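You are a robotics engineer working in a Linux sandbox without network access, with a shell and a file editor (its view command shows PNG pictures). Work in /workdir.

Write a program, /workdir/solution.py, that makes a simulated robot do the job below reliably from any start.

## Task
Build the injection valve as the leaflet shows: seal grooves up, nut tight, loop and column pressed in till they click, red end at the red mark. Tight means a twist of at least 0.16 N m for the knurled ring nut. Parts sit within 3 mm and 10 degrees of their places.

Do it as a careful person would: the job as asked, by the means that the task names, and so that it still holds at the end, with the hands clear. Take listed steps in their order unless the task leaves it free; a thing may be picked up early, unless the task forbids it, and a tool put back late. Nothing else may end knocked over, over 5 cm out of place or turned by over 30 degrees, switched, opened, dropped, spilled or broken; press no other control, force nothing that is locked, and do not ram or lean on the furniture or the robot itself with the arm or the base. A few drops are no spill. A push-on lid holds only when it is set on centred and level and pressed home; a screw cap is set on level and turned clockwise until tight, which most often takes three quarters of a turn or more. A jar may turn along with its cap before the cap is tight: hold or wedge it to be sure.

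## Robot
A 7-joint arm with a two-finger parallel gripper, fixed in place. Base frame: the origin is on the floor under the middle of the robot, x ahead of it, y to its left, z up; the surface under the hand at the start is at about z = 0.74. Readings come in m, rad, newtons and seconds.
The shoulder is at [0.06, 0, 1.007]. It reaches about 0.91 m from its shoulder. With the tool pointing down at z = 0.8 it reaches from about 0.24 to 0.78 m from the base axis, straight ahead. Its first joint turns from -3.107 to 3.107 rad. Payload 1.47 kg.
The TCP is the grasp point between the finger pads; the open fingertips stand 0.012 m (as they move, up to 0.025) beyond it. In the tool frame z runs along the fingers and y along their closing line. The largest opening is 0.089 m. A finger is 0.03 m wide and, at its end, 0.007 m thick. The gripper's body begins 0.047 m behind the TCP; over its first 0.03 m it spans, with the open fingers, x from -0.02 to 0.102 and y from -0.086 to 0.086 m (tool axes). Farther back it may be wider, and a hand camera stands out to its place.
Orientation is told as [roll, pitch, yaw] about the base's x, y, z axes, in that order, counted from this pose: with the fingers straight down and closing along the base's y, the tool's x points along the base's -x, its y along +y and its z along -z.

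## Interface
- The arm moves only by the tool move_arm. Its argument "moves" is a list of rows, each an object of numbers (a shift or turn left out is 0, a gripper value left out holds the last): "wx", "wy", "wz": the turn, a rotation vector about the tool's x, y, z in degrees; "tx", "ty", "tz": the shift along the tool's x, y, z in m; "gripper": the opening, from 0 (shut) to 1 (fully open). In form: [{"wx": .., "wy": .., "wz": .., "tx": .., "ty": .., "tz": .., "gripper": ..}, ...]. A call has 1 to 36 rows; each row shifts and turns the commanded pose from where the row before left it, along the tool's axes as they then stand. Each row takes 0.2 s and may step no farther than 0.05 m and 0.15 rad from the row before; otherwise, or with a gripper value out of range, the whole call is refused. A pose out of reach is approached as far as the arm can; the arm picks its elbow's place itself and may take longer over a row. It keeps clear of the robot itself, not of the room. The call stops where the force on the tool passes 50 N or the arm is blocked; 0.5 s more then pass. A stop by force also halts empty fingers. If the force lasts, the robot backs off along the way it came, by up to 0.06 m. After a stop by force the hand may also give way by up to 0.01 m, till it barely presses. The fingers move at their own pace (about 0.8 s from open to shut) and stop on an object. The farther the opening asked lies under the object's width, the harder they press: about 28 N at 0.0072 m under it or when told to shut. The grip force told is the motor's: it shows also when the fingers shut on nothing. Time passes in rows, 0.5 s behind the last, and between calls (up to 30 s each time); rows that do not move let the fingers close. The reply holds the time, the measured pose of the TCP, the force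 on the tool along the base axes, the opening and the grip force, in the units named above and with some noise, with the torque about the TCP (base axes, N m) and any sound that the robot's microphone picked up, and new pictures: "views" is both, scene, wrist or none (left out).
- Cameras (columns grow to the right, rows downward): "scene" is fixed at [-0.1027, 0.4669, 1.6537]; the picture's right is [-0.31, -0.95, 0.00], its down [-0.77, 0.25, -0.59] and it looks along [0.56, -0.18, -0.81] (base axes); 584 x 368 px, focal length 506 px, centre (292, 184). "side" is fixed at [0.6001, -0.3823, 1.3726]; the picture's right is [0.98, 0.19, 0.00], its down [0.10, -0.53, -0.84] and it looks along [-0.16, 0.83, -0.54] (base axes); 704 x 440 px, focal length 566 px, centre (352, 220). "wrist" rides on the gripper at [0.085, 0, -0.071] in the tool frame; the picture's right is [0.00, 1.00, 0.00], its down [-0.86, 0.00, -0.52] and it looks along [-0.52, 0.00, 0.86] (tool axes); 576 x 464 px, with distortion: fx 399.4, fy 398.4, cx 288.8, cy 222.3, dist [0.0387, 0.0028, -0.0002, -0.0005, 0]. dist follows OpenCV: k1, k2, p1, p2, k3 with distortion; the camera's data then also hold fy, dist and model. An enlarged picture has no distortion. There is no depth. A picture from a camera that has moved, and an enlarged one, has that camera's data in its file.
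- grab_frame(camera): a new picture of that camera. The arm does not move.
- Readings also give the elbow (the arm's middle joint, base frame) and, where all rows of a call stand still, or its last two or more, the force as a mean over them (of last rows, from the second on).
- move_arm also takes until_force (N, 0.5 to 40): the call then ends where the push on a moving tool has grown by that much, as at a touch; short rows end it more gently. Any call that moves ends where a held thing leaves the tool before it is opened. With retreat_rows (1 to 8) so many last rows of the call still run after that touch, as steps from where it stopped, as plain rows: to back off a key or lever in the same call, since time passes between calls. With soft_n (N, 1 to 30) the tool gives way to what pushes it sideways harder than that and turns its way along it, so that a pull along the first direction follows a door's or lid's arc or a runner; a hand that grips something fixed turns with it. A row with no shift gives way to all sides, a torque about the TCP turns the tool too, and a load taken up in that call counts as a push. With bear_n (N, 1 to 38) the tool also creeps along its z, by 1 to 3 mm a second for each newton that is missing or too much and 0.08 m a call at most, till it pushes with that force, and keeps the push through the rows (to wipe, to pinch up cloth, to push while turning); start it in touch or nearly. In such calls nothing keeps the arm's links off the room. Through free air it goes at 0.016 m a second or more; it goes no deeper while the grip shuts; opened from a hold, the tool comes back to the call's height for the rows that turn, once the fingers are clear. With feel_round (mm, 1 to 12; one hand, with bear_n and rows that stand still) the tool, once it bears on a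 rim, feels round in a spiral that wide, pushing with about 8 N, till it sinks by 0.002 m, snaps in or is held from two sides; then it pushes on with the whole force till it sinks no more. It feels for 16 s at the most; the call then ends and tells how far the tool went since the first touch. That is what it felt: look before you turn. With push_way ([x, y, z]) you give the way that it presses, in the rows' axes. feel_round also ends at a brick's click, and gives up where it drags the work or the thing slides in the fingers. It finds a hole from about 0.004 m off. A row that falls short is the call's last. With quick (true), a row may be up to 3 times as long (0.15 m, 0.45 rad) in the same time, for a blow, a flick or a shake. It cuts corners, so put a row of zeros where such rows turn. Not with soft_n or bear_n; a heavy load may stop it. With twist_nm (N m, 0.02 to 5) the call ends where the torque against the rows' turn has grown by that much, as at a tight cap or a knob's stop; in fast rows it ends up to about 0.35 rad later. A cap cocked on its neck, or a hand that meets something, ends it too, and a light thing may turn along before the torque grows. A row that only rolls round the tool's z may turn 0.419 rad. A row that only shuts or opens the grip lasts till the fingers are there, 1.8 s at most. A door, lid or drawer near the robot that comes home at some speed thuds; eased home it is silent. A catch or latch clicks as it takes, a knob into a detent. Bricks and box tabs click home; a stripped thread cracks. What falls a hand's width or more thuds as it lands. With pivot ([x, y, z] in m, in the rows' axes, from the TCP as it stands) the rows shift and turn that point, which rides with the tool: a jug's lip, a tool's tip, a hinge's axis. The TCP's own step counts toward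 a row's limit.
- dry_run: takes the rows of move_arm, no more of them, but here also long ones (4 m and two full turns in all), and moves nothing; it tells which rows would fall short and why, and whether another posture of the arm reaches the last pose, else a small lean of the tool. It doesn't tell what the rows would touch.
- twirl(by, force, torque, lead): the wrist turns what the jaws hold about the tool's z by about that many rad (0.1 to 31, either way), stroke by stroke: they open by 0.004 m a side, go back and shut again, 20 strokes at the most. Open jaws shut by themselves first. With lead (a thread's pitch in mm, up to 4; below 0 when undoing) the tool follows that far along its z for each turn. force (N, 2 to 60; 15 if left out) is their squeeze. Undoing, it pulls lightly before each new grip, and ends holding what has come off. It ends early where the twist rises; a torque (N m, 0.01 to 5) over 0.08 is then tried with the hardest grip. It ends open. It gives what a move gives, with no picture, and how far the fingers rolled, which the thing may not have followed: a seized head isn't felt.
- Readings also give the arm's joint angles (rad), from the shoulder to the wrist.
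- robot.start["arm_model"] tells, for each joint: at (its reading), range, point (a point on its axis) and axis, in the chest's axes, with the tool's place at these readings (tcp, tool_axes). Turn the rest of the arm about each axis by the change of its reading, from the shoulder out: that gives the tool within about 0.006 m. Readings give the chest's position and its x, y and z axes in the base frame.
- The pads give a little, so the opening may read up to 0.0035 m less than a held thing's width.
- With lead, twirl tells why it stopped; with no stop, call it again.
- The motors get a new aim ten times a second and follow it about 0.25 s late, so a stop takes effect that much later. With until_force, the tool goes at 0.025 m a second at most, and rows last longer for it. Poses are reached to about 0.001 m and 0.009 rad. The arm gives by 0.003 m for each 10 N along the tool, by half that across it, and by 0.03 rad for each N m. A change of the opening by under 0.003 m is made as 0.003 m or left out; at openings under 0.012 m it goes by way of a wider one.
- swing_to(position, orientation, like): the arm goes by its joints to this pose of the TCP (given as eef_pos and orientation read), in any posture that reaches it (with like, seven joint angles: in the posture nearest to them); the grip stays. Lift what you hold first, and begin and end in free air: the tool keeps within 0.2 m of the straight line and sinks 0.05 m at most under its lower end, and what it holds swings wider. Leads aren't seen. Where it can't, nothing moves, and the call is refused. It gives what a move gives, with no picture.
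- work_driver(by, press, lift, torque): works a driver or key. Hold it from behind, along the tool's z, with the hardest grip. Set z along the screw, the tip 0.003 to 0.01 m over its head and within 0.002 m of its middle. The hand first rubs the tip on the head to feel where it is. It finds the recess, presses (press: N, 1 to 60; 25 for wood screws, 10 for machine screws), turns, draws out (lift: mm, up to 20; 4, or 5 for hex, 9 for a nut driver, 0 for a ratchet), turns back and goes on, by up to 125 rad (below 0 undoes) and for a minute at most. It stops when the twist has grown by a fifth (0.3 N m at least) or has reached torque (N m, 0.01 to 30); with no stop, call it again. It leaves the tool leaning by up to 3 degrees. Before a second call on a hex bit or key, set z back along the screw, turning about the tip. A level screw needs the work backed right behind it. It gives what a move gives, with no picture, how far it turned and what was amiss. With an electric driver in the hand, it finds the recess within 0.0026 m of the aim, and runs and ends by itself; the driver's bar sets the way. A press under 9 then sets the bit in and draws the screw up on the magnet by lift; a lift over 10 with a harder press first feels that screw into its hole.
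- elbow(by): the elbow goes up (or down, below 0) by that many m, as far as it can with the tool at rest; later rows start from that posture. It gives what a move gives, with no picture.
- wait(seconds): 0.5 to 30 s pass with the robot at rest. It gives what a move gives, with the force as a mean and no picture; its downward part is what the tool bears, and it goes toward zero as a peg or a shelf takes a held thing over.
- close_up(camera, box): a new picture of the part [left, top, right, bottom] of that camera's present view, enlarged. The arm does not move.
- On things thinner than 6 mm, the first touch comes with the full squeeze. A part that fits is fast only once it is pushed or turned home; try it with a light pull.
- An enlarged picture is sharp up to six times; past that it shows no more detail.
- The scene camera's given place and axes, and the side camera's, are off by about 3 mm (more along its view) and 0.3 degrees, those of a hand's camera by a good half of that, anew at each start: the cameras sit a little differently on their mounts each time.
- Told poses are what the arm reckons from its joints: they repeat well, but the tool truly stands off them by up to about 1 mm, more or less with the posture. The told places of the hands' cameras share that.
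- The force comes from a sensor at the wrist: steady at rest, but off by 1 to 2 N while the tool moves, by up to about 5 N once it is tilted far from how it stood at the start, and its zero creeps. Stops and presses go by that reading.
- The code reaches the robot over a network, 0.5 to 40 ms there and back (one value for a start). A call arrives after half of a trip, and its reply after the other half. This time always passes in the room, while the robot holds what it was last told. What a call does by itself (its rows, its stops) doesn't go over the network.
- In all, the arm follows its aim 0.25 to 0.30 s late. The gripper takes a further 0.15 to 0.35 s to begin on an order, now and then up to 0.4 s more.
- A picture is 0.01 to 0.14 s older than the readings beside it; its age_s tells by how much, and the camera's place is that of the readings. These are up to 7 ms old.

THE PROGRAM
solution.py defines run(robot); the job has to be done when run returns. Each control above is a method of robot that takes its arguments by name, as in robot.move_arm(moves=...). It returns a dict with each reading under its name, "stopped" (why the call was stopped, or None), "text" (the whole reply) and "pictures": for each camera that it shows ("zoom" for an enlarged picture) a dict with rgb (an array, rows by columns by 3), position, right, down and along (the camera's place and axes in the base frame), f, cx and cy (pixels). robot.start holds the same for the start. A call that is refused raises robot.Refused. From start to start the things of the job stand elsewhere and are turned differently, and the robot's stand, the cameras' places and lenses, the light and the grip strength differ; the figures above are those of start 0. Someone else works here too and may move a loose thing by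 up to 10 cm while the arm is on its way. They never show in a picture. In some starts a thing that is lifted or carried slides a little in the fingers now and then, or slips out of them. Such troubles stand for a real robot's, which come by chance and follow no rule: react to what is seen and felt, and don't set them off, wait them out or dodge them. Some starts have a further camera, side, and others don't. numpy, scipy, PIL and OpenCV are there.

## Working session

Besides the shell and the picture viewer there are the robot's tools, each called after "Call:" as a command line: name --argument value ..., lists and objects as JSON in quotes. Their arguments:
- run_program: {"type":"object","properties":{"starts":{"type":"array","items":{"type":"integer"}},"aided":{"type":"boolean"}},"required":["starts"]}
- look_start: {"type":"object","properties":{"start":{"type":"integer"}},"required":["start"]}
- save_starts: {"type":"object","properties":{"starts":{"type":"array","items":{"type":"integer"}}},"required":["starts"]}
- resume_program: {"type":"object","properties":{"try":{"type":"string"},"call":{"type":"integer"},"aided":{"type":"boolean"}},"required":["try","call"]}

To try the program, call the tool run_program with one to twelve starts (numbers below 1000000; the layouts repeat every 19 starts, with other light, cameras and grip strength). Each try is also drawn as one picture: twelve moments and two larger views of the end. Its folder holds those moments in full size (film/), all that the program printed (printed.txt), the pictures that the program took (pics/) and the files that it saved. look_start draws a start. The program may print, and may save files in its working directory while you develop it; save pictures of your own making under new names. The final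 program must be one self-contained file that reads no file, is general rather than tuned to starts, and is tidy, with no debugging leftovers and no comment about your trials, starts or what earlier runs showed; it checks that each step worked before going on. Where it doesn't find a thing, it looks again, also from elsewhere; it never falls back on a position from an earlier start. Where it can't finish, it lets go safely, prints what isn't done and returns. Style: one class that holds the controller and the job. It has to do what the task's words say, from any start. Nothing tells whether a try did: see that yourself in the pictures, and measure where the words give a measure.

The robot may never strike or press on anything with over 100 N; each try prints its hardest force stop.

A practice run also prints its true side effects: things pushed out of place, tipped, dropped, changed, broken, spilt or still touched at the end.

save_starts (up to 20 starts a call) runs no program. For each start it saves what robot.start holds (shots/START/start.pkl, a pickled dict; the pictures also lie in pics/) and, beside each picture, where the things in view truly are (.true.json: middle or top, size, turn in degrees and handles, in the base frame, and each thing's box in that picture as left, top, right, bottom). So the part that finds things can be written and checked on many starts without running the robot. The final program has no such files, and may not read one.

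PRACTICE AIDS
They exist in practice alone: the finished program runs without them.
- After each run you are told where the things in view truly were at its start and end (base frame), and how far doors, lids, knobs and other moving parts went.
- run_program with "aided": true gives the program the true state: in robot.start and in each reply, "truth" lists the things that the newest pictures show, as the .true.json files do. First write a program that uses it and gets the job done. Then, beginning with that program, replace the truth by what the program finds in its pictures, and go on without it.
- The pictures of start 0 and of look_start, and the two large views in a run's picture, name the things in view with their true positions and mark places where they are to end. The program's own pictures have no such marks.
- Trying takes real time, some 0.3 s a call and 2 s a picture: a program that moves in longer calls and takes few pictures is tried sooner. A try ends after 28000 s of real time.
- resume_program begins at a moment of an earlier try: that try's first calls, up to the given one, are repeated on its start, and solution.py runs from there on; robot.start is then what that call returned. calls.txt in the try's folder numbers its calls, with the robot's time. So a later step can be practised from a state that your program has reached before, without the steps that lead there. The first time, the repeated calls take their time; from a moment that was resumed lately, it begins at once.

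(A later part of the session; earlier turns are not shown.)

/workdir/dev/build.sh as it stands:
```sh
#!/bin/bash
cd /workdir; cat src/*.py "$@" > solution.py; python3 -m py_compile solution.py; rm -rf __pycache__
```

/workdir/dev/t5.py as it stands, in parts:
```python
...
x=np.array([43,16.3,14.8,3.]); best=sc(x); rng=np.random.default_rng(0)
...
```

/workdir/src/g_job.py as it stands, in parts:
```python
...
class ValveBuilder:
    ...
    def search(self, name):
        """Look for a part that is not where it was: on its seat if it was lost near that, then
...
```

Call:
run_program --starts '[59,60,61,62,63,64,65,66]' --aided true

```text
start 59: the program ran to its end; ended at 490 s after 257 calls; force stops 0; side effects: none; picture: runs/047_start59/film.png
truly, at the start (base frame, m): thrust bearing middle [0.231, 0.64, 0.744], turned -162.0 degrees; rotor shaft middle [0.426, 0.743, 0.759], turned 109.0 degrees; rotor seal middle [0.177, 0.616, 0.744], turned -78.0 degrees; stator ring middle [0.267, 0.416, 0.753], turned 38.0 degrees; stator middle [0.511, 0.56, 0.751], turned 24.0 degrees; waste vial middle [0.426, 0.554, 0.764], turned -154.0 degrees; knurled ring nut middle [0.473, 0.296, 0.765], turned -42.0 degrees; sample loop middle [0.345, 0.646, 0.788], turned -35.0 degrees; trap column middle [0.571, 0.461, 0.747], turned 72.0 degrees; yellow stopcock middle [0.573, 0.268, 0.775], turned -45.0 degrees
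truly, at the end (base frame, m): thrust bearing middle [0.322, 0.541, 0.817], turned -161.0 degrees; rotor shaft middle [0.322, 0.541, 0.818], turned 135.0 degrees; rotor seal middle [0.322, 0.541, 0.835], turned -45.0 degrees; stator ring middle [0.322, 0.541, 0.826], turned -45.0 degrees; stator middle [0.322, 0.541, 0.85], turned -45.0 degrees; waste vial middle [0.409, 0.488, 0.809], turned -163.0 degrees; knurled ring nut middle [0.322, 0.541, 0.827], turned 11.0 degrees; sample loop middle [0.322, 0.541, 0.885], turned -46.0 degrees; trap column middle [0.369, 0.457, 0.797], turned -45.0 degrees; valve parts stand middle [0.324, 0.66, 0.752], turned -35.0 degrees
The valve is built.

start 60: the program ran to its end; ended at 479 s after 250 calls; force stops 0; side effects: none; picture: runs/047_start60/film.png
truly, at the start (base frame, m): thrust bearing middle [0.643, 0.132, 0.744], turned 65.0 degrees; rotor shaft middle [0.712, 0.099, 0.759], turned 25.0 degrees; rotor seal middle [0.457, 0.271, 0.744], turned -125.0 degrees; stator ring middle [0.742, 0.298, 0.753], turned 89.0 degrees; stator middle [0.425, 0.164, 0.751], turned 19.0 degrees; waste vial middle [0.563, 0.012, 0.764], turned 9.0 degrees; knurled ring nut middle [0.462, 0.021, 0.765], turned 100.0 degrees; sample loop middle [0.674, 0.275, 0.788], turned -80.0 degrees; trap column middle [0.645, 0.022, 0.747], turned 169.0 degrees; valve parts stand middle [0.67, 0.3, 0.752], turned -80.0 degrees
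truly, at the end (base frame, m): thrust bearing middle [0.56, 0.205, 0.817], turned 80.0 degrees; rotor shaft middle [0.56, 0.205, 0.818], turned 89.0 degrees; rotor seal middle [0.56, 0.205, 0.835], turned -91.0 degrees; stator ring middle [0.56, 0.205, 0.826], turned 90.0 degrees; stator middle [0.56, 0.205, 0.85], turned 89.0 degrees; waste vial middle [0.585, 0.105, 0.809], turned 15.0 degrees; knurled ring nut middle [0.56, 0.205, 0.827], turned 137.0 degrees; sample loop middle [0.56, 0.205, 0.885], turned -91.0 degrees; trap column middle [0.534, 0.113, 0.797], turned -90.0 degrees; valve parts stand middle [0.67, 0.3, 0.752], turned -80.0 degrees; valve leaflet middle [0.89, 0.166, 0.873], turned -91.0 degrees
The valve is built.

start 61: the program ran to its end; ended at 492 s after 256 calls; force stops 0; side effects: none; picture: runs/047_start61/film.png
truly, at the start (base frame, m): thrust bearing middle [0.66, 0.522, 0.744], turned 125.0 degrees; rotor shaft middle [0.276, 0.514, 0.759], turned -124.0 degrees; rotor seal middle [0.334, 0.549, 0.744], turned -129.0 degrees; stator ring middle [0.517, 0.704, 0.753], turned 80.0 degrees; stator middle [0.31, 0.44, 0.751], turned 61.0 degrees; waste vial middle [0.461, 0.338, 0.764], turned -151.0 degrees; knurled ring nut middle [0.429, 0.194, 0.765], turned -156.0 degrees; sample loop middle [0.449, 0.594, 0.788], turned -58.0 degrees; trap column middle [0.602, 0.309, 0.747], turned -107.0 degrees; valve parts stand middle [0.435, 0.615, 0.752], turned -58.0 degrees
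truly, at the end (base frame, m): thrust bearing middle [0.463, 0.47, 0.817], turned 125.0 degrees; rotor shaft middle [0.464, 0.47, 0.818], turned 134.0 degrees; rotor seal middle [0.464, 0.471, 0.835], turned 134.0 degrees; stator ring middle [0.464, 0.47, 0.826], turned 135.0 degrees; stator middle [0.463, 0.47, 0.85], turned 135.0 degrees; waste vial middle [0.551, 0.416, 0.809], turned -139.0 degrees; knurled ring nut middle [0.463, 0.47, 0.827], turned -136.0 degrees; sample loop middle [0.463, 0.47, 0.885], turned -45.0 degrees; trap column middle [0.51, 0.387, 0.797], turned -45.0 degrees; valve parts stand middle [0.435, 0.615, 0.752], turned -58.0 degrees
The valve is built.

start 62: the program ran to its end; ended at 494 s after 272 calls; force stops 0; side effects: none; picture: runs/047_start62/film.png
truly, at the start (base frame, m): thrust bearing middle [0.571, 0.24, 0.744], turned 80.0 degrees; rotor shaft middle [0.523, 0.517, 0.759], turned 149.0 degrees; rotor seal middle [0.18, 0.376, 0.744], turned -40.0 degrees; stator ring middle [0.3, 0.437, 0.753], turned 164.0 degrees; stator middle [0.655, 0.247, 0.751], turned -108.0 degrees; waste vial middle [0.627, 0.428, 0.764], turned -54.0 degrees; knurled ring nut middle [0.499, 0.13, 0.765], turned 133.0 degrees; sample loop middle [0.438, 0.569, 0.788], turned -63.0 degrees; trap column middle [0.57, 0.428, 0.747], turned 135.0 degrees; yellow stopcock middle [0.679, 0.161, 0.775], turned -45.0 degrees
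truly, at the end (base frame, m): thrust bearing middle [0.428, 0.435, 0.817], turned 94.0 degrees; rotor shaft middle [0.428, 0.435, 0.818], turned 135.0 degrees; rotor seal middle [0.428, 0.435, 0.835], turned -45.0 degrees; stator ring middle [0.428, 0.435, 0.826], turned 135.0 degrees; stator middle [0.428, 0.435, 0.85], turned -45.0 degrees; waste vial middle [0.516, 0.381, 0.809], turned -81.0 degrees; knurled ring nut middle [0.428, 0.435, 0.827], turned 169.0 degrees; sample loop middle [0.428, 0.435, 0.885], turned -45.0 degrees; trap column middle [0.475, 0.351, 0.797], turned -45.0 degrees; valve parts stand middle [0.426, 0.591, 0.752], turned -63.0 degrees; valve leaflet middle [0.715, 0.559, 0.873], turned -52.0 degrees
The valve is built.

start 63: the program ran to its end; ended at 511 s after 267 calls; force stops 0; side effects: none; picture: runs/047_start63/film.png
truly, at the start (base frame, m): thrust bearing middle [0.322, 0.591, 0.744], turned -34.0 degrees; rotor shaft middle [0.465, 0.737, 0.759], turned 18.0 degrees; rotor seal middle [0.29, 0.456, 0.744], turned 145.0 degrees; stator ring middle [0.429, 0.269, 0.753], turned 54.0 degrees; stator middle [0.256, 0.397, 0.751], turned 55.0 degrees; waste vial middle [0.563, 0.461, 0.764], turned 23.0 degrees; knurled ring nut middle [0.387, 0.204, 0.765], turned 139.0 degrees; sample loop middle [0.445, 0.584, 0.788], turned -39.0 degrees; trap column middle [0.544, 0.294, 0.747], turned 58.0 degrees; valve parts stand middle [0.426, 0.6, 0.752], turned -39.0 degrees; yellow stopcock middle [0.644, 0.197, 0.775], turned -45.0 degrees; blue sorbent cartridge middle [0.678, 0.231, 0.777], turned -45.0 degrees
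truly, at the end (base frame, m): thrust bearing middle [0.393, 0.47, 0.817], turned -102.0 degrees; rotor shaft middle [0.393, 0.47, 0.818], turned -46.0 degrees; rotor seal middle [0.393, 0.47, 0.835], turned 135.0 degrees; stator ring middle [0.392, 0.47, 0.826], turned 135.0 degrees; stator middle [0.392, 0.47, 0.85], turned 135.0 degrees; waste vial middle [0.48, 0.417, 0.809], turned 28.0 degrees; knurled ring nut middle [0.393, 0.47, 0.827], turned 155.0 degrees; sample loop middle [0.392, 0.47, 0.885], turned -45.0 degrees; trap column middle [0.439, 0.387, 0.797], turned -45.0 degrees; valve parts stand middle [0.426, 0.6, 0.752], turned -39.0 degrees; valve leaflet middle [0.729, 0.613, 0.873], turned -60.0 degrees
The valve is built.

start 64: the program ran to its end; ended at 485 s after 266 calls; force stops 0; side effects: none; picture: runs/047_start64/film.png
truly, at the start (base frame, m): thrust bearing middle [0.165, 0.41, 0.744], turned 1.0 degrees; rotor shaft middle [0.416, 0.573, 0.759], turned -28.0 degrees; rotor seal middle [0.228, 0.398, 0.744], turned 128.0 degrees; stator ring middle [0.468, 0.528, 0.753], turned 39.0 degrees; stator middle [0.286, 0.42, 0.751], turned 142.0 degrees; waste vial middle [0.547, 0.597, 0.764], turned -102.0 degrees; knurled ring nut middle [0.469, 0.336, 0.765], turned -60.0 degrees; sample loop middle [0.376, 0.653, 0.788], turned -24.0 degrees; trap column middle [0.535, 0.469, 0.747], turned 124.0 degrees
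truly, at the end (base frame, m): thrust bearing middle [0.358, 0.506, 0.817], turned -37.0 degrees; rotor shaft middle [0.357, 0.505, 0.818], turned -45.0 degrees; rotor seal middle [0.358, 0.505, 0.835], turned 135.0 degrees; stator ring middle [0.357, 0.506, 0.826], turned -45.0 degrees; stator middle [0.357, 0.506, 0.85], turned 134.0 degrees; waste vial middle [0.445, 0.452, 0.809], turned -109.0 degrees; knurled ring nut middle [0.357, 0.506, 0.827], turned -55.0 degrees; sample loop middle [0.357, 0.506, 0.885], turned -46.0 degrees; trap column middle [0.404, 0.422, 0.797], turned -45.0 degrees; valve parts stand middle [0.353, 0.664, 0.752], turned -24.0 degrees; valve leaflet middle [0.693, 0.728, 0.873], turned -48.0 degrees
The valve is built.

start 65: the program ran to its end; ended at 568 s after 296 calls; force stops 0; side effects: none; picture: runs/047_start65/film.png
truly, at the start (base frame, m): thrust bearing middle [0.688, 0.056, 0.744], turned -109.0 degrees; rotor shaft middle [0.59, 0.01, 0.759], turned 18.0 degrees; rotor seal middle [0.603, 0.317, 0.744], turned -166.0 degrees; stator ring middle [0.42, 0.24, 0.753], turned -139.0 degrees; stator middle [0.645, 0.216, 0.751], turned -101.0 degrees; waste vial middle [0.455, 0.039, 0.764], turned -64.0 degrees; knurled ring nut middle [0.446, -0.078, 0.765], turned -21.0 degrees; sample loop middle [0.741, 0.259, 0.788], turned -69.0 degrees; trap column middle [0.723, -0.006, 0.747], turned -147.0 degrees
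truly, at the end (base frame, m): thrust bearing middle [0.56, 0.205, 0.817], turned -78.0 degrees; rotor shaft middle [0.56, 0.205, 0.818], turned 90.0 degrees; rotor seal middle [0.56, 0.206, 0.835], turned -90.0 degrees; stator ring middle [0.56, 0.205, 0.826], turned -90.0 degrees; stator middle [0.56, 0.205, 0.85], turned -90.0 degrees; waste vial middle [0.584, 0.105, 0.809], turned -70.0 degrees; knurled ring nut middle [0.56, 0.205, 0.827], turned 31.0 degrees; sample loop middle [0.56, 0.205, 0.885], turned -90.0 degrees; trap column middle [0.534, 0.113, 0.797], turned -90.0 degrees; valve parts stand middle [0.732, 0.282, 0.752], turned -69.0 degrees; valve leaflet middle [0.928, 0.12, 0.873], turned -82.0 degrees
install rotor: it slipped out of the fingers | install seal: it slipped out of the fingers | install column: it slipped out of the fingers | The valve is built.

start 66: the program ran to its end; ended at 466 s after 248 calls; force stops 0; side effects: none; picture: runs/047_start66/film.png
truly, at the start (base frame, m): thrust bearing middle [0.4, 0.104, 0.744], turned -155.0 degrees; rotor shaft middle [0.652, 0.214, 0.759], turned -28.0 degrees; rotor seal middle [0.521, 0.326, 0.744], turned -56.0 degrees; stator ring middle [0.473, 0.206, 0.753], turned 46.0 degrees; stator middle [0.746, 0.05, 0.751], turned -102.0 degrees; waste vial middle [0.663, 0.115, 0.764], turned 134.0 degrees; knurled ring nut middle [0.382, -0.05, 0.765], turned -69.0 degrees; sample loop middle [0.738, 0.206, 0.788], turned -99.0 degrees; trap column middle [0.576, -0.07, 0.747], turned 126.0 degrees
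truly, at the end (base frame, m): thrust bearing middle [0.56, 0.205, 0.817], turned -139.0 degrees; rotor shaft middle [0.56, 0.205, 0.818], turned -90.0 degrees; rotor seal middle [0.56, 0.206, 0.835], turned -90.0 degrees; stator ring middle [0.56, 0.205, 0.826], turned -91.0 degrees; stator middle [0.56, 0.205, 0.85], turned -90.0 degrees; waste vial middle [0.585, 0.105, 0.809], turned 118.0 degrees; knurled ring nut middle [0.56, 0.205, 0.827], turned -18.0 degrees; sample loop middle [0.56, 0.205, 0.885], turned -90.0 degrees; trap column middle [0.534, 0.113, 0.797], turned -90.0 degrees; valve parts stand middle [0.742, 0.23, 0.752], turned -99.0 degrees; valve leaflet middle [0.937, 0.062, 0.873], turned -85.0 degrees
The valve is built.
```

```bash
cd /workdir && for s in 59 60 61 62 63 64 65 66; do f=runs/047_start$s/log.txt; echo "== $s $(grep -c TRACK $f) track; snaps: $(grep 'snap' $f | sed 's/.*F\[\([^]]*\)\].*/\1/' | awk '{printf "%s ", $3}')"; grep -i "twist\|twirl\|rolled\|torque" $f | sed 's/.*T\[\([^]]*\)\]/T \1/; s/ tool.*:://' | cut -c1-150; grep " inspect " $f | sed 's/.*inspect \([a-z]*\) \[ *\([^]]*\)\].*true \(.*\)/\1 \2/' | awk '{printf "%s %.1f/%.1f ", substr($1,1,3),$2,$3} END{print ""}'; done
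```

```text
== 59 0 track; snaps: 19.9 22.3 
T 0.0, 0.01, -0.01 w69.9 fingers rolled: 12.008 | strokes: 5
T -0.03, -0.01, -0.01 w69.2 fingers rolled: 6.091 | strokes: 4 | stopped: the twist at the wrist rose to the torque asked for
T 0.0, -0.1, -0.27 w54.9 stopped in row 3: the torque grew by the amount asked
bea 0.7/-0.7 rot 0.6/0.1 sea 0.4/-0.2 rin 0.2/-0.1 sta 0.1/-0.2 nut 0.7/5.8 nut 0.2/-0.2 loo 0.2/0.6 loo 0.7/-0.0 col 1.1/-0.6 col 0.1/-0.2 via 0.9/-0.3 [48 0.0/0.0 loo 0.4/0.7 col 0.1/0.3 via 0.5/0.2 
== 60 0 track; snaps: 21.2 23.9 
T -0.05, -0.05, 0.0 w69.3 fingers rolled: 12.008 | strokes: 5
T -0.02, -0.08, 0.0 w68.9 fingers rolled: 6.685 | strokes: 5 | stopped: the twist at the wrist rose to the torque asked for
T -0.13, -0.09, -0.26 w55.7 stopped in row 3: the torque grew by the amount asked
bea 0.1/-0.2 rot 0.3/-0.2 sea 0.2/-0.1 rin 0.2/-0.3 sta 0.1/0.2 nut 0.2/5.4 nut 0.0/-0.3 loo 0.2/1.4 loo 0.5/-0.0 col 0.2/-0.6 col 0.4/-0.1 via 1.1/-0.4 [47 0.0/0.0 loo 0.3/0.1 col 0.4/-0.2 via 0.6/0.5 
== 61 0 track; snaps: 20.7 26.1 
T -0.03, 0.06, -0.01 w69.5 fingers rolled: 12.008 | strokes: 5
T -0.02, 0.06, -0.01 w68.8 fingers rolled: 6.685 | strokes: 5 | stopped: the twist at the wrist rose to the torque asked for
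T -0.03, 0.04, -0.24 w55.5 stopped in row 3: the torque grew by the amount asked
bea 1.0/-0.1 rot 0.7/-0.2 sea 1.2/-0.3 rin 0.7/-0.3 sta 0.2/-0.2 nut 0.4/5.5 nut 0.6/-0.8 loo 0.5/0.8 loo 0.4/0.0 col 0.3/0.1 col 0.3/-0.3 via 0.8/-0.3 [48 0.0/0.0 loo 0.6/0.6 col 0.5/1.6 via 0.9/0.5 
== 62 0 track; snaps: 14.9 20.8 
T -0.01, -0.09, 0.01 w70.0 fingers rolled: 12.008 | strokes: 5
T -0.02, 0.02, 0.02 w69.5 fingers rolled: 6.51 | strokes: 5 | stopped: the twist at the wrist rose to the torque asked for
T -0.02, -0.02, -0.22 w55.2 stopped in row 3: the torque grew by the amount asked
bea 0.7/-0.3 rot 0.6/-0.1 sea 0.5/-0.3 rin 0.3/0.2 sta 0.4/0.1 nut 0.2/5.1 nut 0.7/-0.1 loo 0.3/1.4 loo 0.3/0.0 col 0.7/-0.1 col 0.2/-0.4 via 1.0/0.2 [48 0.0/0.0 loo 0.1/-0.1 col 0.1/-0.5 via 0.8/-0.1 
== 63 0 track; snaps: 18.6 21.6 
T 0.02, -0.04, -0.01 w70.1 fingers rolled: 12.008 | strokes: 5
T 0.0, -0.07, -0.01 w70.1 fingers rolled: 5.917 | strokes: 4 | stopped: the twist at the wrist rose to the torque asked for
T 0.2, -0.29, -0.29 w55.7 stopped in row 3: the torque grew by the amount asked
bea 0.7/-0.2 rot 0.7/0.1 sea 0.9/-0.3 rin 0.7/-0.3 sta 0.5/-0.2 nut 0.4/5.5 nut 0.2/-0.8 loo 0.4/1.1 loo 0.4/-0.3 col 0.6/0.8 col 0.1/-0.5 via 1.1/-0.6 [50 0.0/0.0 loo 0.3/-0.3 col 0.4/-0.2 via 0.5/-0.4 
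== 64 0 track; snaps: 20.2 21.6 
T -0.01, -0.03, 0.0 w69.4 fingers rolled: 12.008 | strokes: 5
T 0.04, -0.02, 0.01 w68.6 fingers rolled: 6.772 | strokes: 5 | stopped: the twist at the wrist rose to the torque asked for
T 0.18, -0.13, -0.2 w55.8 stopped in row 3: the torque grew by the amount asked
bea 0.3/-0.5 rot 0.2/-0.2 sea 0.5/-0.2 rin 0.8/-0.3 sta 0.4/-0.2 nut 0.4/5.9 nut 0.3/-0.2 loo 0.6/0.7 loo 0.3/-0.3 col 0.2/0.0 col 0.1/-0.3 via 1.1/-0.1 [47 0.0/0.0 loo 0.2/-0.2 col 0.3/-0.3 via 0.4/0.0 
== 65 0 track; snaps: 19.2 24. 
T -0.08, 0.0, 0.0 w69.6 fingers rolled: 12.008 | strokes: 5
T 0.0, -0.03, 0.01 w69.6 fingers rolled: 6.685 | strokes: 5 | stopped: the twist at the wrist rose to the torque asked for
T -0.04, -0.02, -0.18 w55.1 stopped in row 3: the torque grew by the amount asked
bea 0.5/-0.3 rot 0.6/0.5 sea 0.5/-0.2 rin 0.3/0.1 sta 0.1/0.2 nut 0.8/5.8 nut 0.4/-0.2 loo 0.3/1.4 loo 0.7/0.3 col 0.2/-1.1 col 0.1/-0.2 via 0.3/0.1 [56 0.0/0.0 loo 0.6/0.1 col 0.1/-0.3 via 0.6/-0.7 
== 66 0 track; snaps: 15.1 23.5 
T -0.03, -0.01, -0.01 w69.1 fingers rolled: 12.008 | strokes: 5
T -0.03, -0.05, -0.01 w68.8 fingers rolled: 6.632 | strokes: 4 | stopped: the twist at the wrist rose to the torque asked for
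T -0.16, 0.13, -0.21 w55.6 stopped in row 3: the torque grew by the amount asked
bea 0.5/-0.1 rot 0.3/-0.2 sea 0.8/-0.2 rin 0.4/0.1 sta 0.3/0.1 nut 0.1/5.7 nut 0.5/-0.4 loo 0.5/1.4 loo 0.3/-0.3 col 1.7/-1.6 col 0.3/-1.1 via 1.6/-0.2 [46 0.0/0.0 loo 0.6/-0.2 col 0.8/-0.5 via 0.5/-0.9 
```

View /workdir/runs/047_start65/film.png

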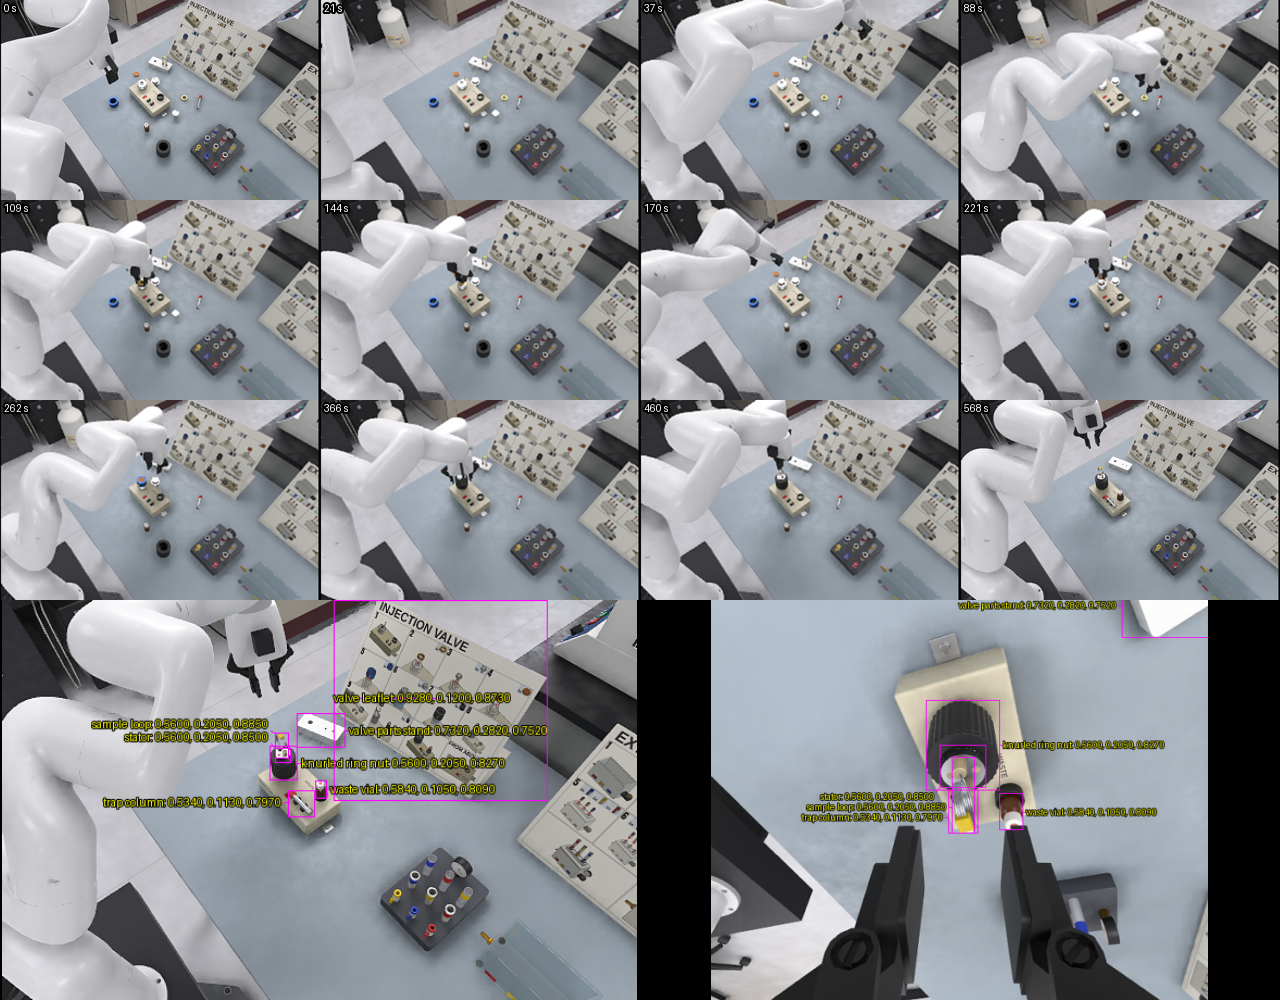

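```bash
cd /workdir && grep -l crack runs/*/log.txt; for s in 50 48 49 58; do echo == $s; grep -A1 "FORCED" runs/044_start$s/log.txt | grep -v "^--" | sed 's/F\[.*part//' | paste - - | cut -c1-130; done; grep -v "^   o" runs/044_start50/log.txt | grep "thud\|put_down\|choose_grip" | sed 's/F\[.*\] w/w/' | cut -c1-110 | head -24
```

```text
== 50
[109] FORCED DROP bearing 9/17	[111]   [-32.2 -18.4 129.5] y134.9 t0.2 :: heard: thud
[167] FORCED DROP rotor 8/14	[168]   [ -7.5  30.2 128.9] y172.4 t0.5 :: heard: thud
[481] FORCED DROP ring 10/32	[482]   [ 69.   61.  123.2] y-78.2 t0.3 :: 
[538] FORCED DROP stator 8/16	[539]   [ 69.1  78.3 122. ] y174.3 t0.3 :: heard: thud
[586] FORCED DROP nut 6/20	[587]   [237.3 -36.9 144.9] y-174.8 t0.3 :: heard: thud
== 48
[108] FORCED DROP bearing 1/17	[109]   [215.3  43.4  80.7] y179.6 t0.5 :: 
[186] FORCED DROP rotor 3/20	[188]   [ 39.8 178.7 129.9] y-71.5 t0.1 :: 
[380] FORCED DROP stator 13/20	[381]   [ 82.8  33.7 118.7] y-179.7 t0.1 :: 
[560] FORCED DROP loop 8/13	[562]   [-24.8  22.2 146.9] y-5.8 t0.1 :: heard: thud
[729] FORCED DROP column 15/33	[730]   [147.4 -97.1 103.3] y-161.9 t89.9 :: 
== 49
[102] FORCED DROP bearing 4/15	[104]   [-38.3  97.3 128. ] y93.5 t0.2 :: 
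[224] FORCED DROP ring 4/13	[226]   [-117.8   17.1  122.9] y10.0 t0.3 :: 
[303] FORCED DROP nut 11/19	[305]   [102.2 -44.6 144.9] y81.5 t0.5 :: heard: thud
[469] FORCED DROP loop 8/13	[470]   [-30.7  25.3 147.1] y-0.7 t0.2 :: 
== 58
[102] FORCED DROP bearing 3/19	[103]   [256.6  48.5 126.2] y180.0 t0.1 :: 
[446] FORCED DROP stator 6/23	[447]   [227.5 188.3 137. ] y-141.5 t0.7 :: heard: thud
[522] FORCED DROP nut 3/20	[524]   [ 200.6 -197.5  122. ] y180.0 t0.0 :: 
[688] FORCED DROP loop 2/12	[689]   [ 38.3 112.9 123.2] y2.2 t0.4 :: 
[803] FORCED DROP vial 3/11	[804]   [173.9  98.8  83.9] y-175.5 t0.1 :: 
[89 cpu1] choose_grip bearing direct tilt 0>0 open 39 held [-0.   0.  26.4] y15.0 t0.0
[111]  w42.9 part [-32.2 -18.4 129.5] y134.9 t0.2 :: heard: thud
[125 cpu2] choose_grip bearing direct tilt -0>0 open 39 held [-0.  -0.  26.4] y-30.0 t0.0
[153 cpu2] choose_grip rotor direct tilt 0>0 open 39 held [ 0.  -0.  51.2] y-75.0 t0.0
[168]  w42.9 part [ -7.5  30.2 128.9] y172.4 t0.5 :: heard: thud
[193 cpu10] choose_grip rotor DETOUR [438.  350.1 740. ] y107.7 t0.0 tilt 23>-41 open 39 held [ 5.6 -0.  41.5]
[231] put_down put down
[408 cpu2] choose_grip rotor direct tilt 0>0 open 39 held [-0.   0.  51.2] y-75.0 t0.0
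[441] choose_grip seal direct tilt -0>0 open 39 held [-0.  -0.  28.7] y-60.0 t0.0
[467] choose_grip ring direct tilt 0>0 open 53 held [ 0.  -0.  31.6] y-150.0 t0.0
[489 cpu1] choose_grip ring direct tilt 24>24 open 53 held [-6.1  0.  30.3] y-32.3 t24.0
[523] choose_grip stator direct tilt -0>0 open 43 held [ 0.   0.  33.5] y-60.0 t0.0
[539]  w47.2 part [ 69.1  78.3 122. ] y174.3 t0.3 :: heard: thud
[546] choose_grip stator direct tilt 0>0 open 43 held [-0.   0.  33.5] y120.0 t0.0
[572] choose_grip nut direct tilt 0>0 open 65 held [ 0.   0.  47.8] y-90.0 t0.0
[587]  w69.8 part [237.3 -36.9 144.9] y-174.8 t0.3 :: heard: thud
[591]  w88.9 tool [ 463.5   -0.1 1135.2] y0.1 t31.1 :: heard: thud
```

```bash
cd /workdir && cat > /tmp/d3.py <<'E'
import re,glob,numpy as np
rows=[];moved=[]
for f in sorted(glob.glob('runs/0[34]*/log.txt')):
    L=[l for l in open(f) if not l.startswith('   ')]
    base=None
    for i,l in enumerate(L):
        m=re.search(r'calibrate .* base \[ *([-\d.]+) +([-\d.]+) .*y([-\d.]+)',l)
        if m: base=[float(x) for x in m.groups()]
        if 'slipped out' in l and base:
            p=[re.search(r'part \[ *([-\d.]+) +([-\d.]+) +([-\d.]+)',k) for k in L[:i]]; p=[x for x in p if x][-1]
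            s=[re.search(r' search \w+ \[ *([-\d.]+) +([-\d.]+)',k) for k in L[i:i+60]]; s=[x for x in s if x]
            if not s: continue
            a=np.radians(base[2]); R=np.array([[np.cos(a),-np.sin(a)],[np.sin(a),np.cos(a)]])
            land=R.T@(np.array([float(x) for x in s[0].groups()])-base[:2]); p=np.array([float(x) for x in p.groups()])
            rows.append(f"{l.split()[1][:4]} {np.linalg.norm(p[:2]):.0f}/{p[2]:.0f}>{np.linalg.norm(land):.0f}(+{np.linalg.norm(land-p[:2]):.0f})")
        if ' search ' in l:
            prev=''.join(L[max(0,i-25):i]); k=prev.rfind('choose_grip')
            if k>=0 and not re.search('install|put_down|shove|inspect',prev[k:]): moved.append(f[5:-8]+' '+l.split()[-14 if 0 else 2])
print(' | '.join(rows)); print(moved)
E
python3 /tmp/d3.py
```

```text
roto 242/10>129(+183) | ring 304/9>226(+78) | ring 226/10>223(+31) | stat 332/9>148(+191) | ring 139/10>150(+29) | seal 140/9>125(+35) | stat 167/10>175(+12) | bear 164/10>163(+1) | seal 165/10>157(+8) | roto 184/9>199(+16) | ring 204/10>196(+8) | colu 201/17>195(+33) | colu 233/17>278(+48) | roto 197/9>199(+8) | roto 247/10>422(+248) | roto 422/10>482(+66) | seal 216/10>104(+113) | roto 148/10>252(+105) | nut: 327/11>184(+145) | bear 209/10>217(+30) | roto 143/44>155(+32) | nut: 349/60>353(+53) | seal 105/10>106(+1) | stat 327/8>359(+33) | roto 1/81>0(+1) | seal 119/10>121(+2) | colu 266/18>282(+27)
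['030_start10 search', '030_start13 search', '030_start13 search', '034_start1 search', '034_start1 search', '034_start1 search', '038_start12 seal', '038_start9 search', '039_start9 search', '040_start17 search', '044_start48 bearing', '044_start52 ring', '044_start53 seal', '044_start58 search', '047_start62 nut', '047_start63 bearing', '047_start64 search']
```

```bash
cd /workdir && dev/build.sh && wc -l solution.py && awk 'length>100' solution.py | wc -l; grep -n "truth\|pickle\|open(\|imwrite\|print(\|start [0-9]\|TODO\|debug" solution.py; python3 - <<'E'
import ast,re,collections
s=open('/workdir/solution.py').read(); t=ast.parse(s)
words=collections.Counter(re.findall(r'[A-Za-z_]\w*',s))
names=[n.name for n in ast.walk(t) if isinstance(n,(ast.FunctionDef,ast.ClassDef))]+[x.id for n in t.body if isinstance(n,ast.Assign) for tg in n.targets for x in ast.walk(tg) if isinstance(x,ast.Name)]+[a.asname or a.name for n in t.body if isinstance(n,(ast.Import,ast.ImportFrom)) for a in n.names]
print('unused',[n for n in names if words[n]<2], 'classes',[n.name for n in ast.walk(t) if isinstance(n,ast.ClassDef)])
for f in ast.walk(t):
    if isinstance(f,ast.FunctionDef):
        st={x.id for x in ast.walk(f) if isinstance(x,ast.Name) and isinstance(x.ctx,ast.Store)}|{a.arg for a in f.args.args}
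        ld={x.id for x in ast.walk(f) if isinstance(x,ast.Name) and isinstance(x.ctx,ast.Load)}
        if st-ld-{'_','self'}: print(f.name,st-ld)
E
sed -n 75,248p src/c_fit.py; md5sum solution.py; cp solution.py /tmp/final_v1.py
```

```text
1881 solution.py
0
667:def wide_open(view, pose, height):
692:            return pose @ turned_over(50) if wide_open(view, pose, 50 * top) == top else pose
1143:    def is_open(self, tool, opening, name):
1168:                if cost < least and all(self.is_open(pose, width + 5, name)
1192:            if goal is not None and self.is_open(tool @ shift(z=-back), opening, name):
1602:            if all(self.is_open(pose, 0, name) and self.risk(pose, 0) < 5
1846:            print(f"{' '.join([step.__name__, *arguments])}: {trouble}")
1877:        print("Not fitted: " + ", ".join(undone) if undone else "The valve is built.")
unused ['__init__'] classes ['ValveBuilder']
            edges.append(posts([(x + radius * np.cos(a), y + radius * np.sin(a))
                                for a in (facing - aside, facing + aside)], z0, z1,
                               int(np.clip((z1 - z0) / 1.5, 3, 12))))
    edges = np.vstack(edges)
    points = apply(pose, edges[:, :3])
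    pixels, scale = project(view, points)
    tangents = (project(view, points + 0.1 * edges[:, 3:] @ pose[:3, :3].T)[0] - pixels)
    length = np.linalg.norm(tangents, axis=1)
    seen = in_picture(view, pixels) & (length * scale > 0.025)
    seen[seen] = ~hidden(points[seen], eye, [(thing, pose), *others])
    normals = tangents[seen][:, ::-1] * [-1, 1] / length[seen, None]
    return points[seen], pixels[seen], normals, scale[seen]


def edge_distances(view):
    """For each of several directions, every pixel's distance to an edge running that way."""
    if "distances" not in view:
        gx, gy = (cv2.Sobel(view["tone"], -1, *order, scale=1 / 8) for order in ((1, 0), (0, 1)))
        xx, xy, yy = ((a * b).sum(2) for a, b in ((gx, gx), (gx, gy), (gy, gy)))
        way = 0.5 * np.arctan2(2 * xy, xx - yy)
        strength = np.sqrt(0.5 * (xx + yy + np.hypot(xx - yy, 2 * xy)))
        view["floor"] = floor = max(0.006, 2.6 * float(np.median(strength)))
        dx, dy = ((strength * f(way) * 2e4).astype(np.int16) for f in (np.cos, np.sin))
        found = cv2.Canny(dx, dy, floor * 2e4, floor * 4e4, L2gradient=True) > 0
        view["distances"] = np.stack([cv2.distanceTransform(
            (~(found & (abs(wrap(way - k * PI / DIRECTIONS, PI)) < 0.36))).astype(np.uint8),
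            cv2.DIST_L2, 3) for k in range(DIRECTIONS)])
    return view["distances"]


def edge_match(view, pixels, normals, blur):
    """From 0 to 1 for each pixel: how near it is to an edge that runs its way."""
    way = np.round(np.arctan2(normals[..., 1], normals[..., 0]) * DIRECTIONS / PI).astype(int)
    at = np.clip(pixels.astype(np.int32), 0, view["size"] - 1)
    distance = edge_distances(view)[way % DIRECTIONS, at[..., 1], at[..., 0]]
    return 1 / (1 + (distance / blur) ** 2)


def sweep(thing, pose, view, reach, axes=np.eye(3)[:2], others=(), blur=0.45):
    """Slide the thing along two axes to where its edges match best: (score, pose)."""
    points, pixels, normals, scale = outline(thing, pose, view, others)
    if len(points) < 15:
        return 0.0, pose
    pick = slice(None, None, 1 + len(points) // 200)
    points, pixels, normals, scale = points[pick], pixels[pick], normals[pick], scale[pick]
    rates = np.stack([project(view, points + axis)[0] - pixels for axis in axes])
    best, pitch = np.zeros(2), max(1.5 * blur, reach / 16)
    for span, step in ((reach, pitch), (pitch, pitch / 3)):
        ticks = np.arange(-round(span / step), round(span / step) + 1) * step
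        moves = best + np.stack(np.meshgrid(ticks, ticks), -1).reshape(-1, 2)
        scores = edge_match(view, pixels + np.tensordot(moves, rates, 1), normals,
                            np.maximum(max(0.7 * step, blur) / scale, 1.0)).mean(1)
        best = moves[scores.argmax()]
    return scores.max(), shift(*best @ axes) @ pose


def tumble(thing, pose, view, others):
    """Tip the thing this way and that for as long as its edges match better."""
    for step, blur in ((0.16, 1.0), (0.08, 0.6), (0.04, 0.4)):
        score, pose = sweep(thing, pose, view, 4, others=others, blur=blur)
        for _ in range(4):
            middle = apply(pose, thing["middle"])
            best = max((sweep(thing, swivel(pose, s * step * axis, middle), view, 3,
                              others=others, blur=blur)
                        for axis in pose[:3, :3].T for s in BOTH), key=first)
            if best[0] <= score:
                break
            score, pose = best
    return score, pose


def spin(thing, pose, view, angles, others=()):
    """Turn the thing about its own axis to where its marks match best."""
    def score(angle):
        _, pixels, normals, scale = outline(thing, pose @ turn(z=angle), view, others, True)
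        return (edge_match(view, pixels, normals, np.maximum(0.4 / scale, 1)) - 0.3).sum()

    return pose @ turn(z=max(angles, key=score))


def edge_offsets(view, pixels, normals, scale, reach):
    """Along each normal: the offsets (mm) and strengths of the picture's clearest edges."""
    edge_distances(view)
    steps = np.arange(-(int(reach / np.median(scale)) + 4), int(reach / np.median(scale)) + 5.0)
    across = pixels[:, None] + steps[:, None] * normals[:, None] - 0.5
    tangents = (normals[:, ::-1] * [1, -1])[:, None]
    profile = sum(cv2.remap(view["tone"], (across + k * tangents).astype(np.float32), None,
                            cv2.INTER_LINEAR, borderMode=cv2.BORDER_REPLICATE)
                  for k in (-1.5, 0, 1.5)) / 3
    slope = np.linalg.norm(profile[:, 2:] - profile[:, :-2], axis=2) / 2
    before, here, after = slope[:, :-2], slope[:, 1:-1], slope[:, 2:]
    peaks = np.where((here >= before) & (here > after) & (here > view["floor"]), here, 0)
    offsets = steps[2:-2] + 0.5 * (before - after) / np.minimum(before - 2 * here + after, -1e-9)
    order = np.argsort(-peaks, axis=1)[:, :5]
    peaks = np.take_along_axis(peaks, order, 1)
    offsets = np.take_along_axis(offsets, order, 1) * scale[:, None]
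    return np.where(peaks > 0, offsets, 99.0), np.minimum(peaks / (3 * view["floor"]), 1)


def polish(thing, pose, views, doubt, axes=np.eye(3), others=(), rough=0.0):
    """Refine a pose that is nearly right, from many small trial offsets.

    `doubt` tells how far it may be off: three shifts along and three turns about the columns
    of `axes`.  Gives the pose, the share of its edges that were found, and those edges.
    """
    doubt = np.maximum(np.asarray(doubt, float), 1e-6)
    moved, share, matches = np.zeros(6), 0.0, []
    random = np.random.default_rng(0)
    for reach, starts in ((2.2, 40), (1.2, 24), (0.6, 1)):
        pivot = apply(pose, thing["middle"])
        sights = [outline(thing, pose, view, others) for view in views]
        sights = [(view, *sight) for view, sight in zip(views, sights) if len(sight[0])]
        if sum(len(sight[1]) for sight in sights) < 15:
            return pose, 0.0, []
        rates, offsets, strengths = [], [], []
        for view, points, pixels, normals, scale in sights:
            motions = [*axes.T, *(np.cross(axis, points - pivot) / 30 for axis in axes.T)]
            rates.append(np.stack([((project(view, points + 0.1 * m)[0] - pixels) * normals).sum(1)
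                                   * scale * 10 for m in motions], 1) * [1, 1, 1, 30, 30, 30])
            found = edge_offsets(view, pixels, normals, scale, reach + rough)
            offsets.append(found[0])
            strengths.append(found[1])
        rates = np.vstack(rates) * doubt
        offsets, strengths = np.vstack(offsets), np.vstack(strengths)
        fine = np.maximum(0.08 + rough, 0.45 * np.concatenate([sight[4] for sight in sights]))
        # Trial offsets are drawn so that they move the outline about equally in all ways.
        spread = np.linalg.inv(rates.T @ rates / len(rates) / (reach / 7) ** 2 + np.eye(6))
        trials = random.standard_normal((starts, 6)) @ np.linalg.cholesky(spread).T
        trials[0] = 0
        for width in (3, 3, 2, 2, 1.5, 1, 1, 1):
            errors = offsets - (trials @ rates.T)[..., None]
            fits = strengths / (1 + (errors / (width * fine[:, None])) ** 2)
            nearest = fits.argmax(2)[..., None]
            errors, fits = (np.take_along_axis(a, nearest, 2)[..., 0] for a in (errors, fits))
            weights = fits ** 2 / (width * fine) ** 2 / 4
            normal = (rates.T * weights[:, None]) @ rates + np.eye(6)
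            pull = (weights * errors) @ rates - trials - moved
            trials = trials + np.linalg.solve(normal, pull[..., None])[..., 0]
        best = (fits.sum(1) / 4 - ((trials + moved) ** 2).sum(1)).argmax()
        moved += trials[best]
        step = trials[best] * doubt
        good = abs(errors[best]) < 2 * fine
        share, matches, at = good.mean(), [], 0
        for view, points, pixels, normals, scale in sights:
            rows = slice(at, at + len(points))
            at += len(points)
            hit = np.take_along_axis(offsets[rows], nearest[best, rows], 1) / scale[:, None]
            keep = good[rows]
            matches.append((view, apply(inverse(pose), points[keep]),
                            (pixels + hit * normals)[keep], normals[keep]))
        pose = shift(*axes @ step[:3]) @ swivel(pose, axes @ step[3:], pivot)
    return pose, share, matches


def calibrate(pose, sights):
    """The hand camera's mounting error and a fixed thing's pose, from its edges as matched
    from several stations.  Each station may be a little off as well."""
    def unpack(x):
        return shift(*x[:3]) @ turn(*x[3:6]), shift(*x[6:9]) @ pose @ turn(z=x[9])

    def errors(x):
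        mount, thing = unpack(x)
        out = [x[:3] / 2.0, x[3:6] / 0.004, [(thing[2, 3] - TABLE) / 0.5]]
        for slack, matches in zip(x[10:].reshape(-1, 6), sights):
            out += [slack[:3] / 0.25, slack[3:] / 0.0006]
            for view, points, pixels, normals in matches:
                camera = view["told"] @ mount @ shift(*slack[:3]) @ turn(*slack[3:])
                seen, scale = project(dict(view, camera=camera), apply(thing, points))
                out.append(((seen - pixels) * normals).sum(1) * scale / 0.3)
        return np.concatenate(out)

    return unpack(least_squares(errors, np.zeros(10 + 6 * len(sights)), x_scale="jac").x)


396566d9caf5e1bdd1a03c897aeca230  solution.py
```

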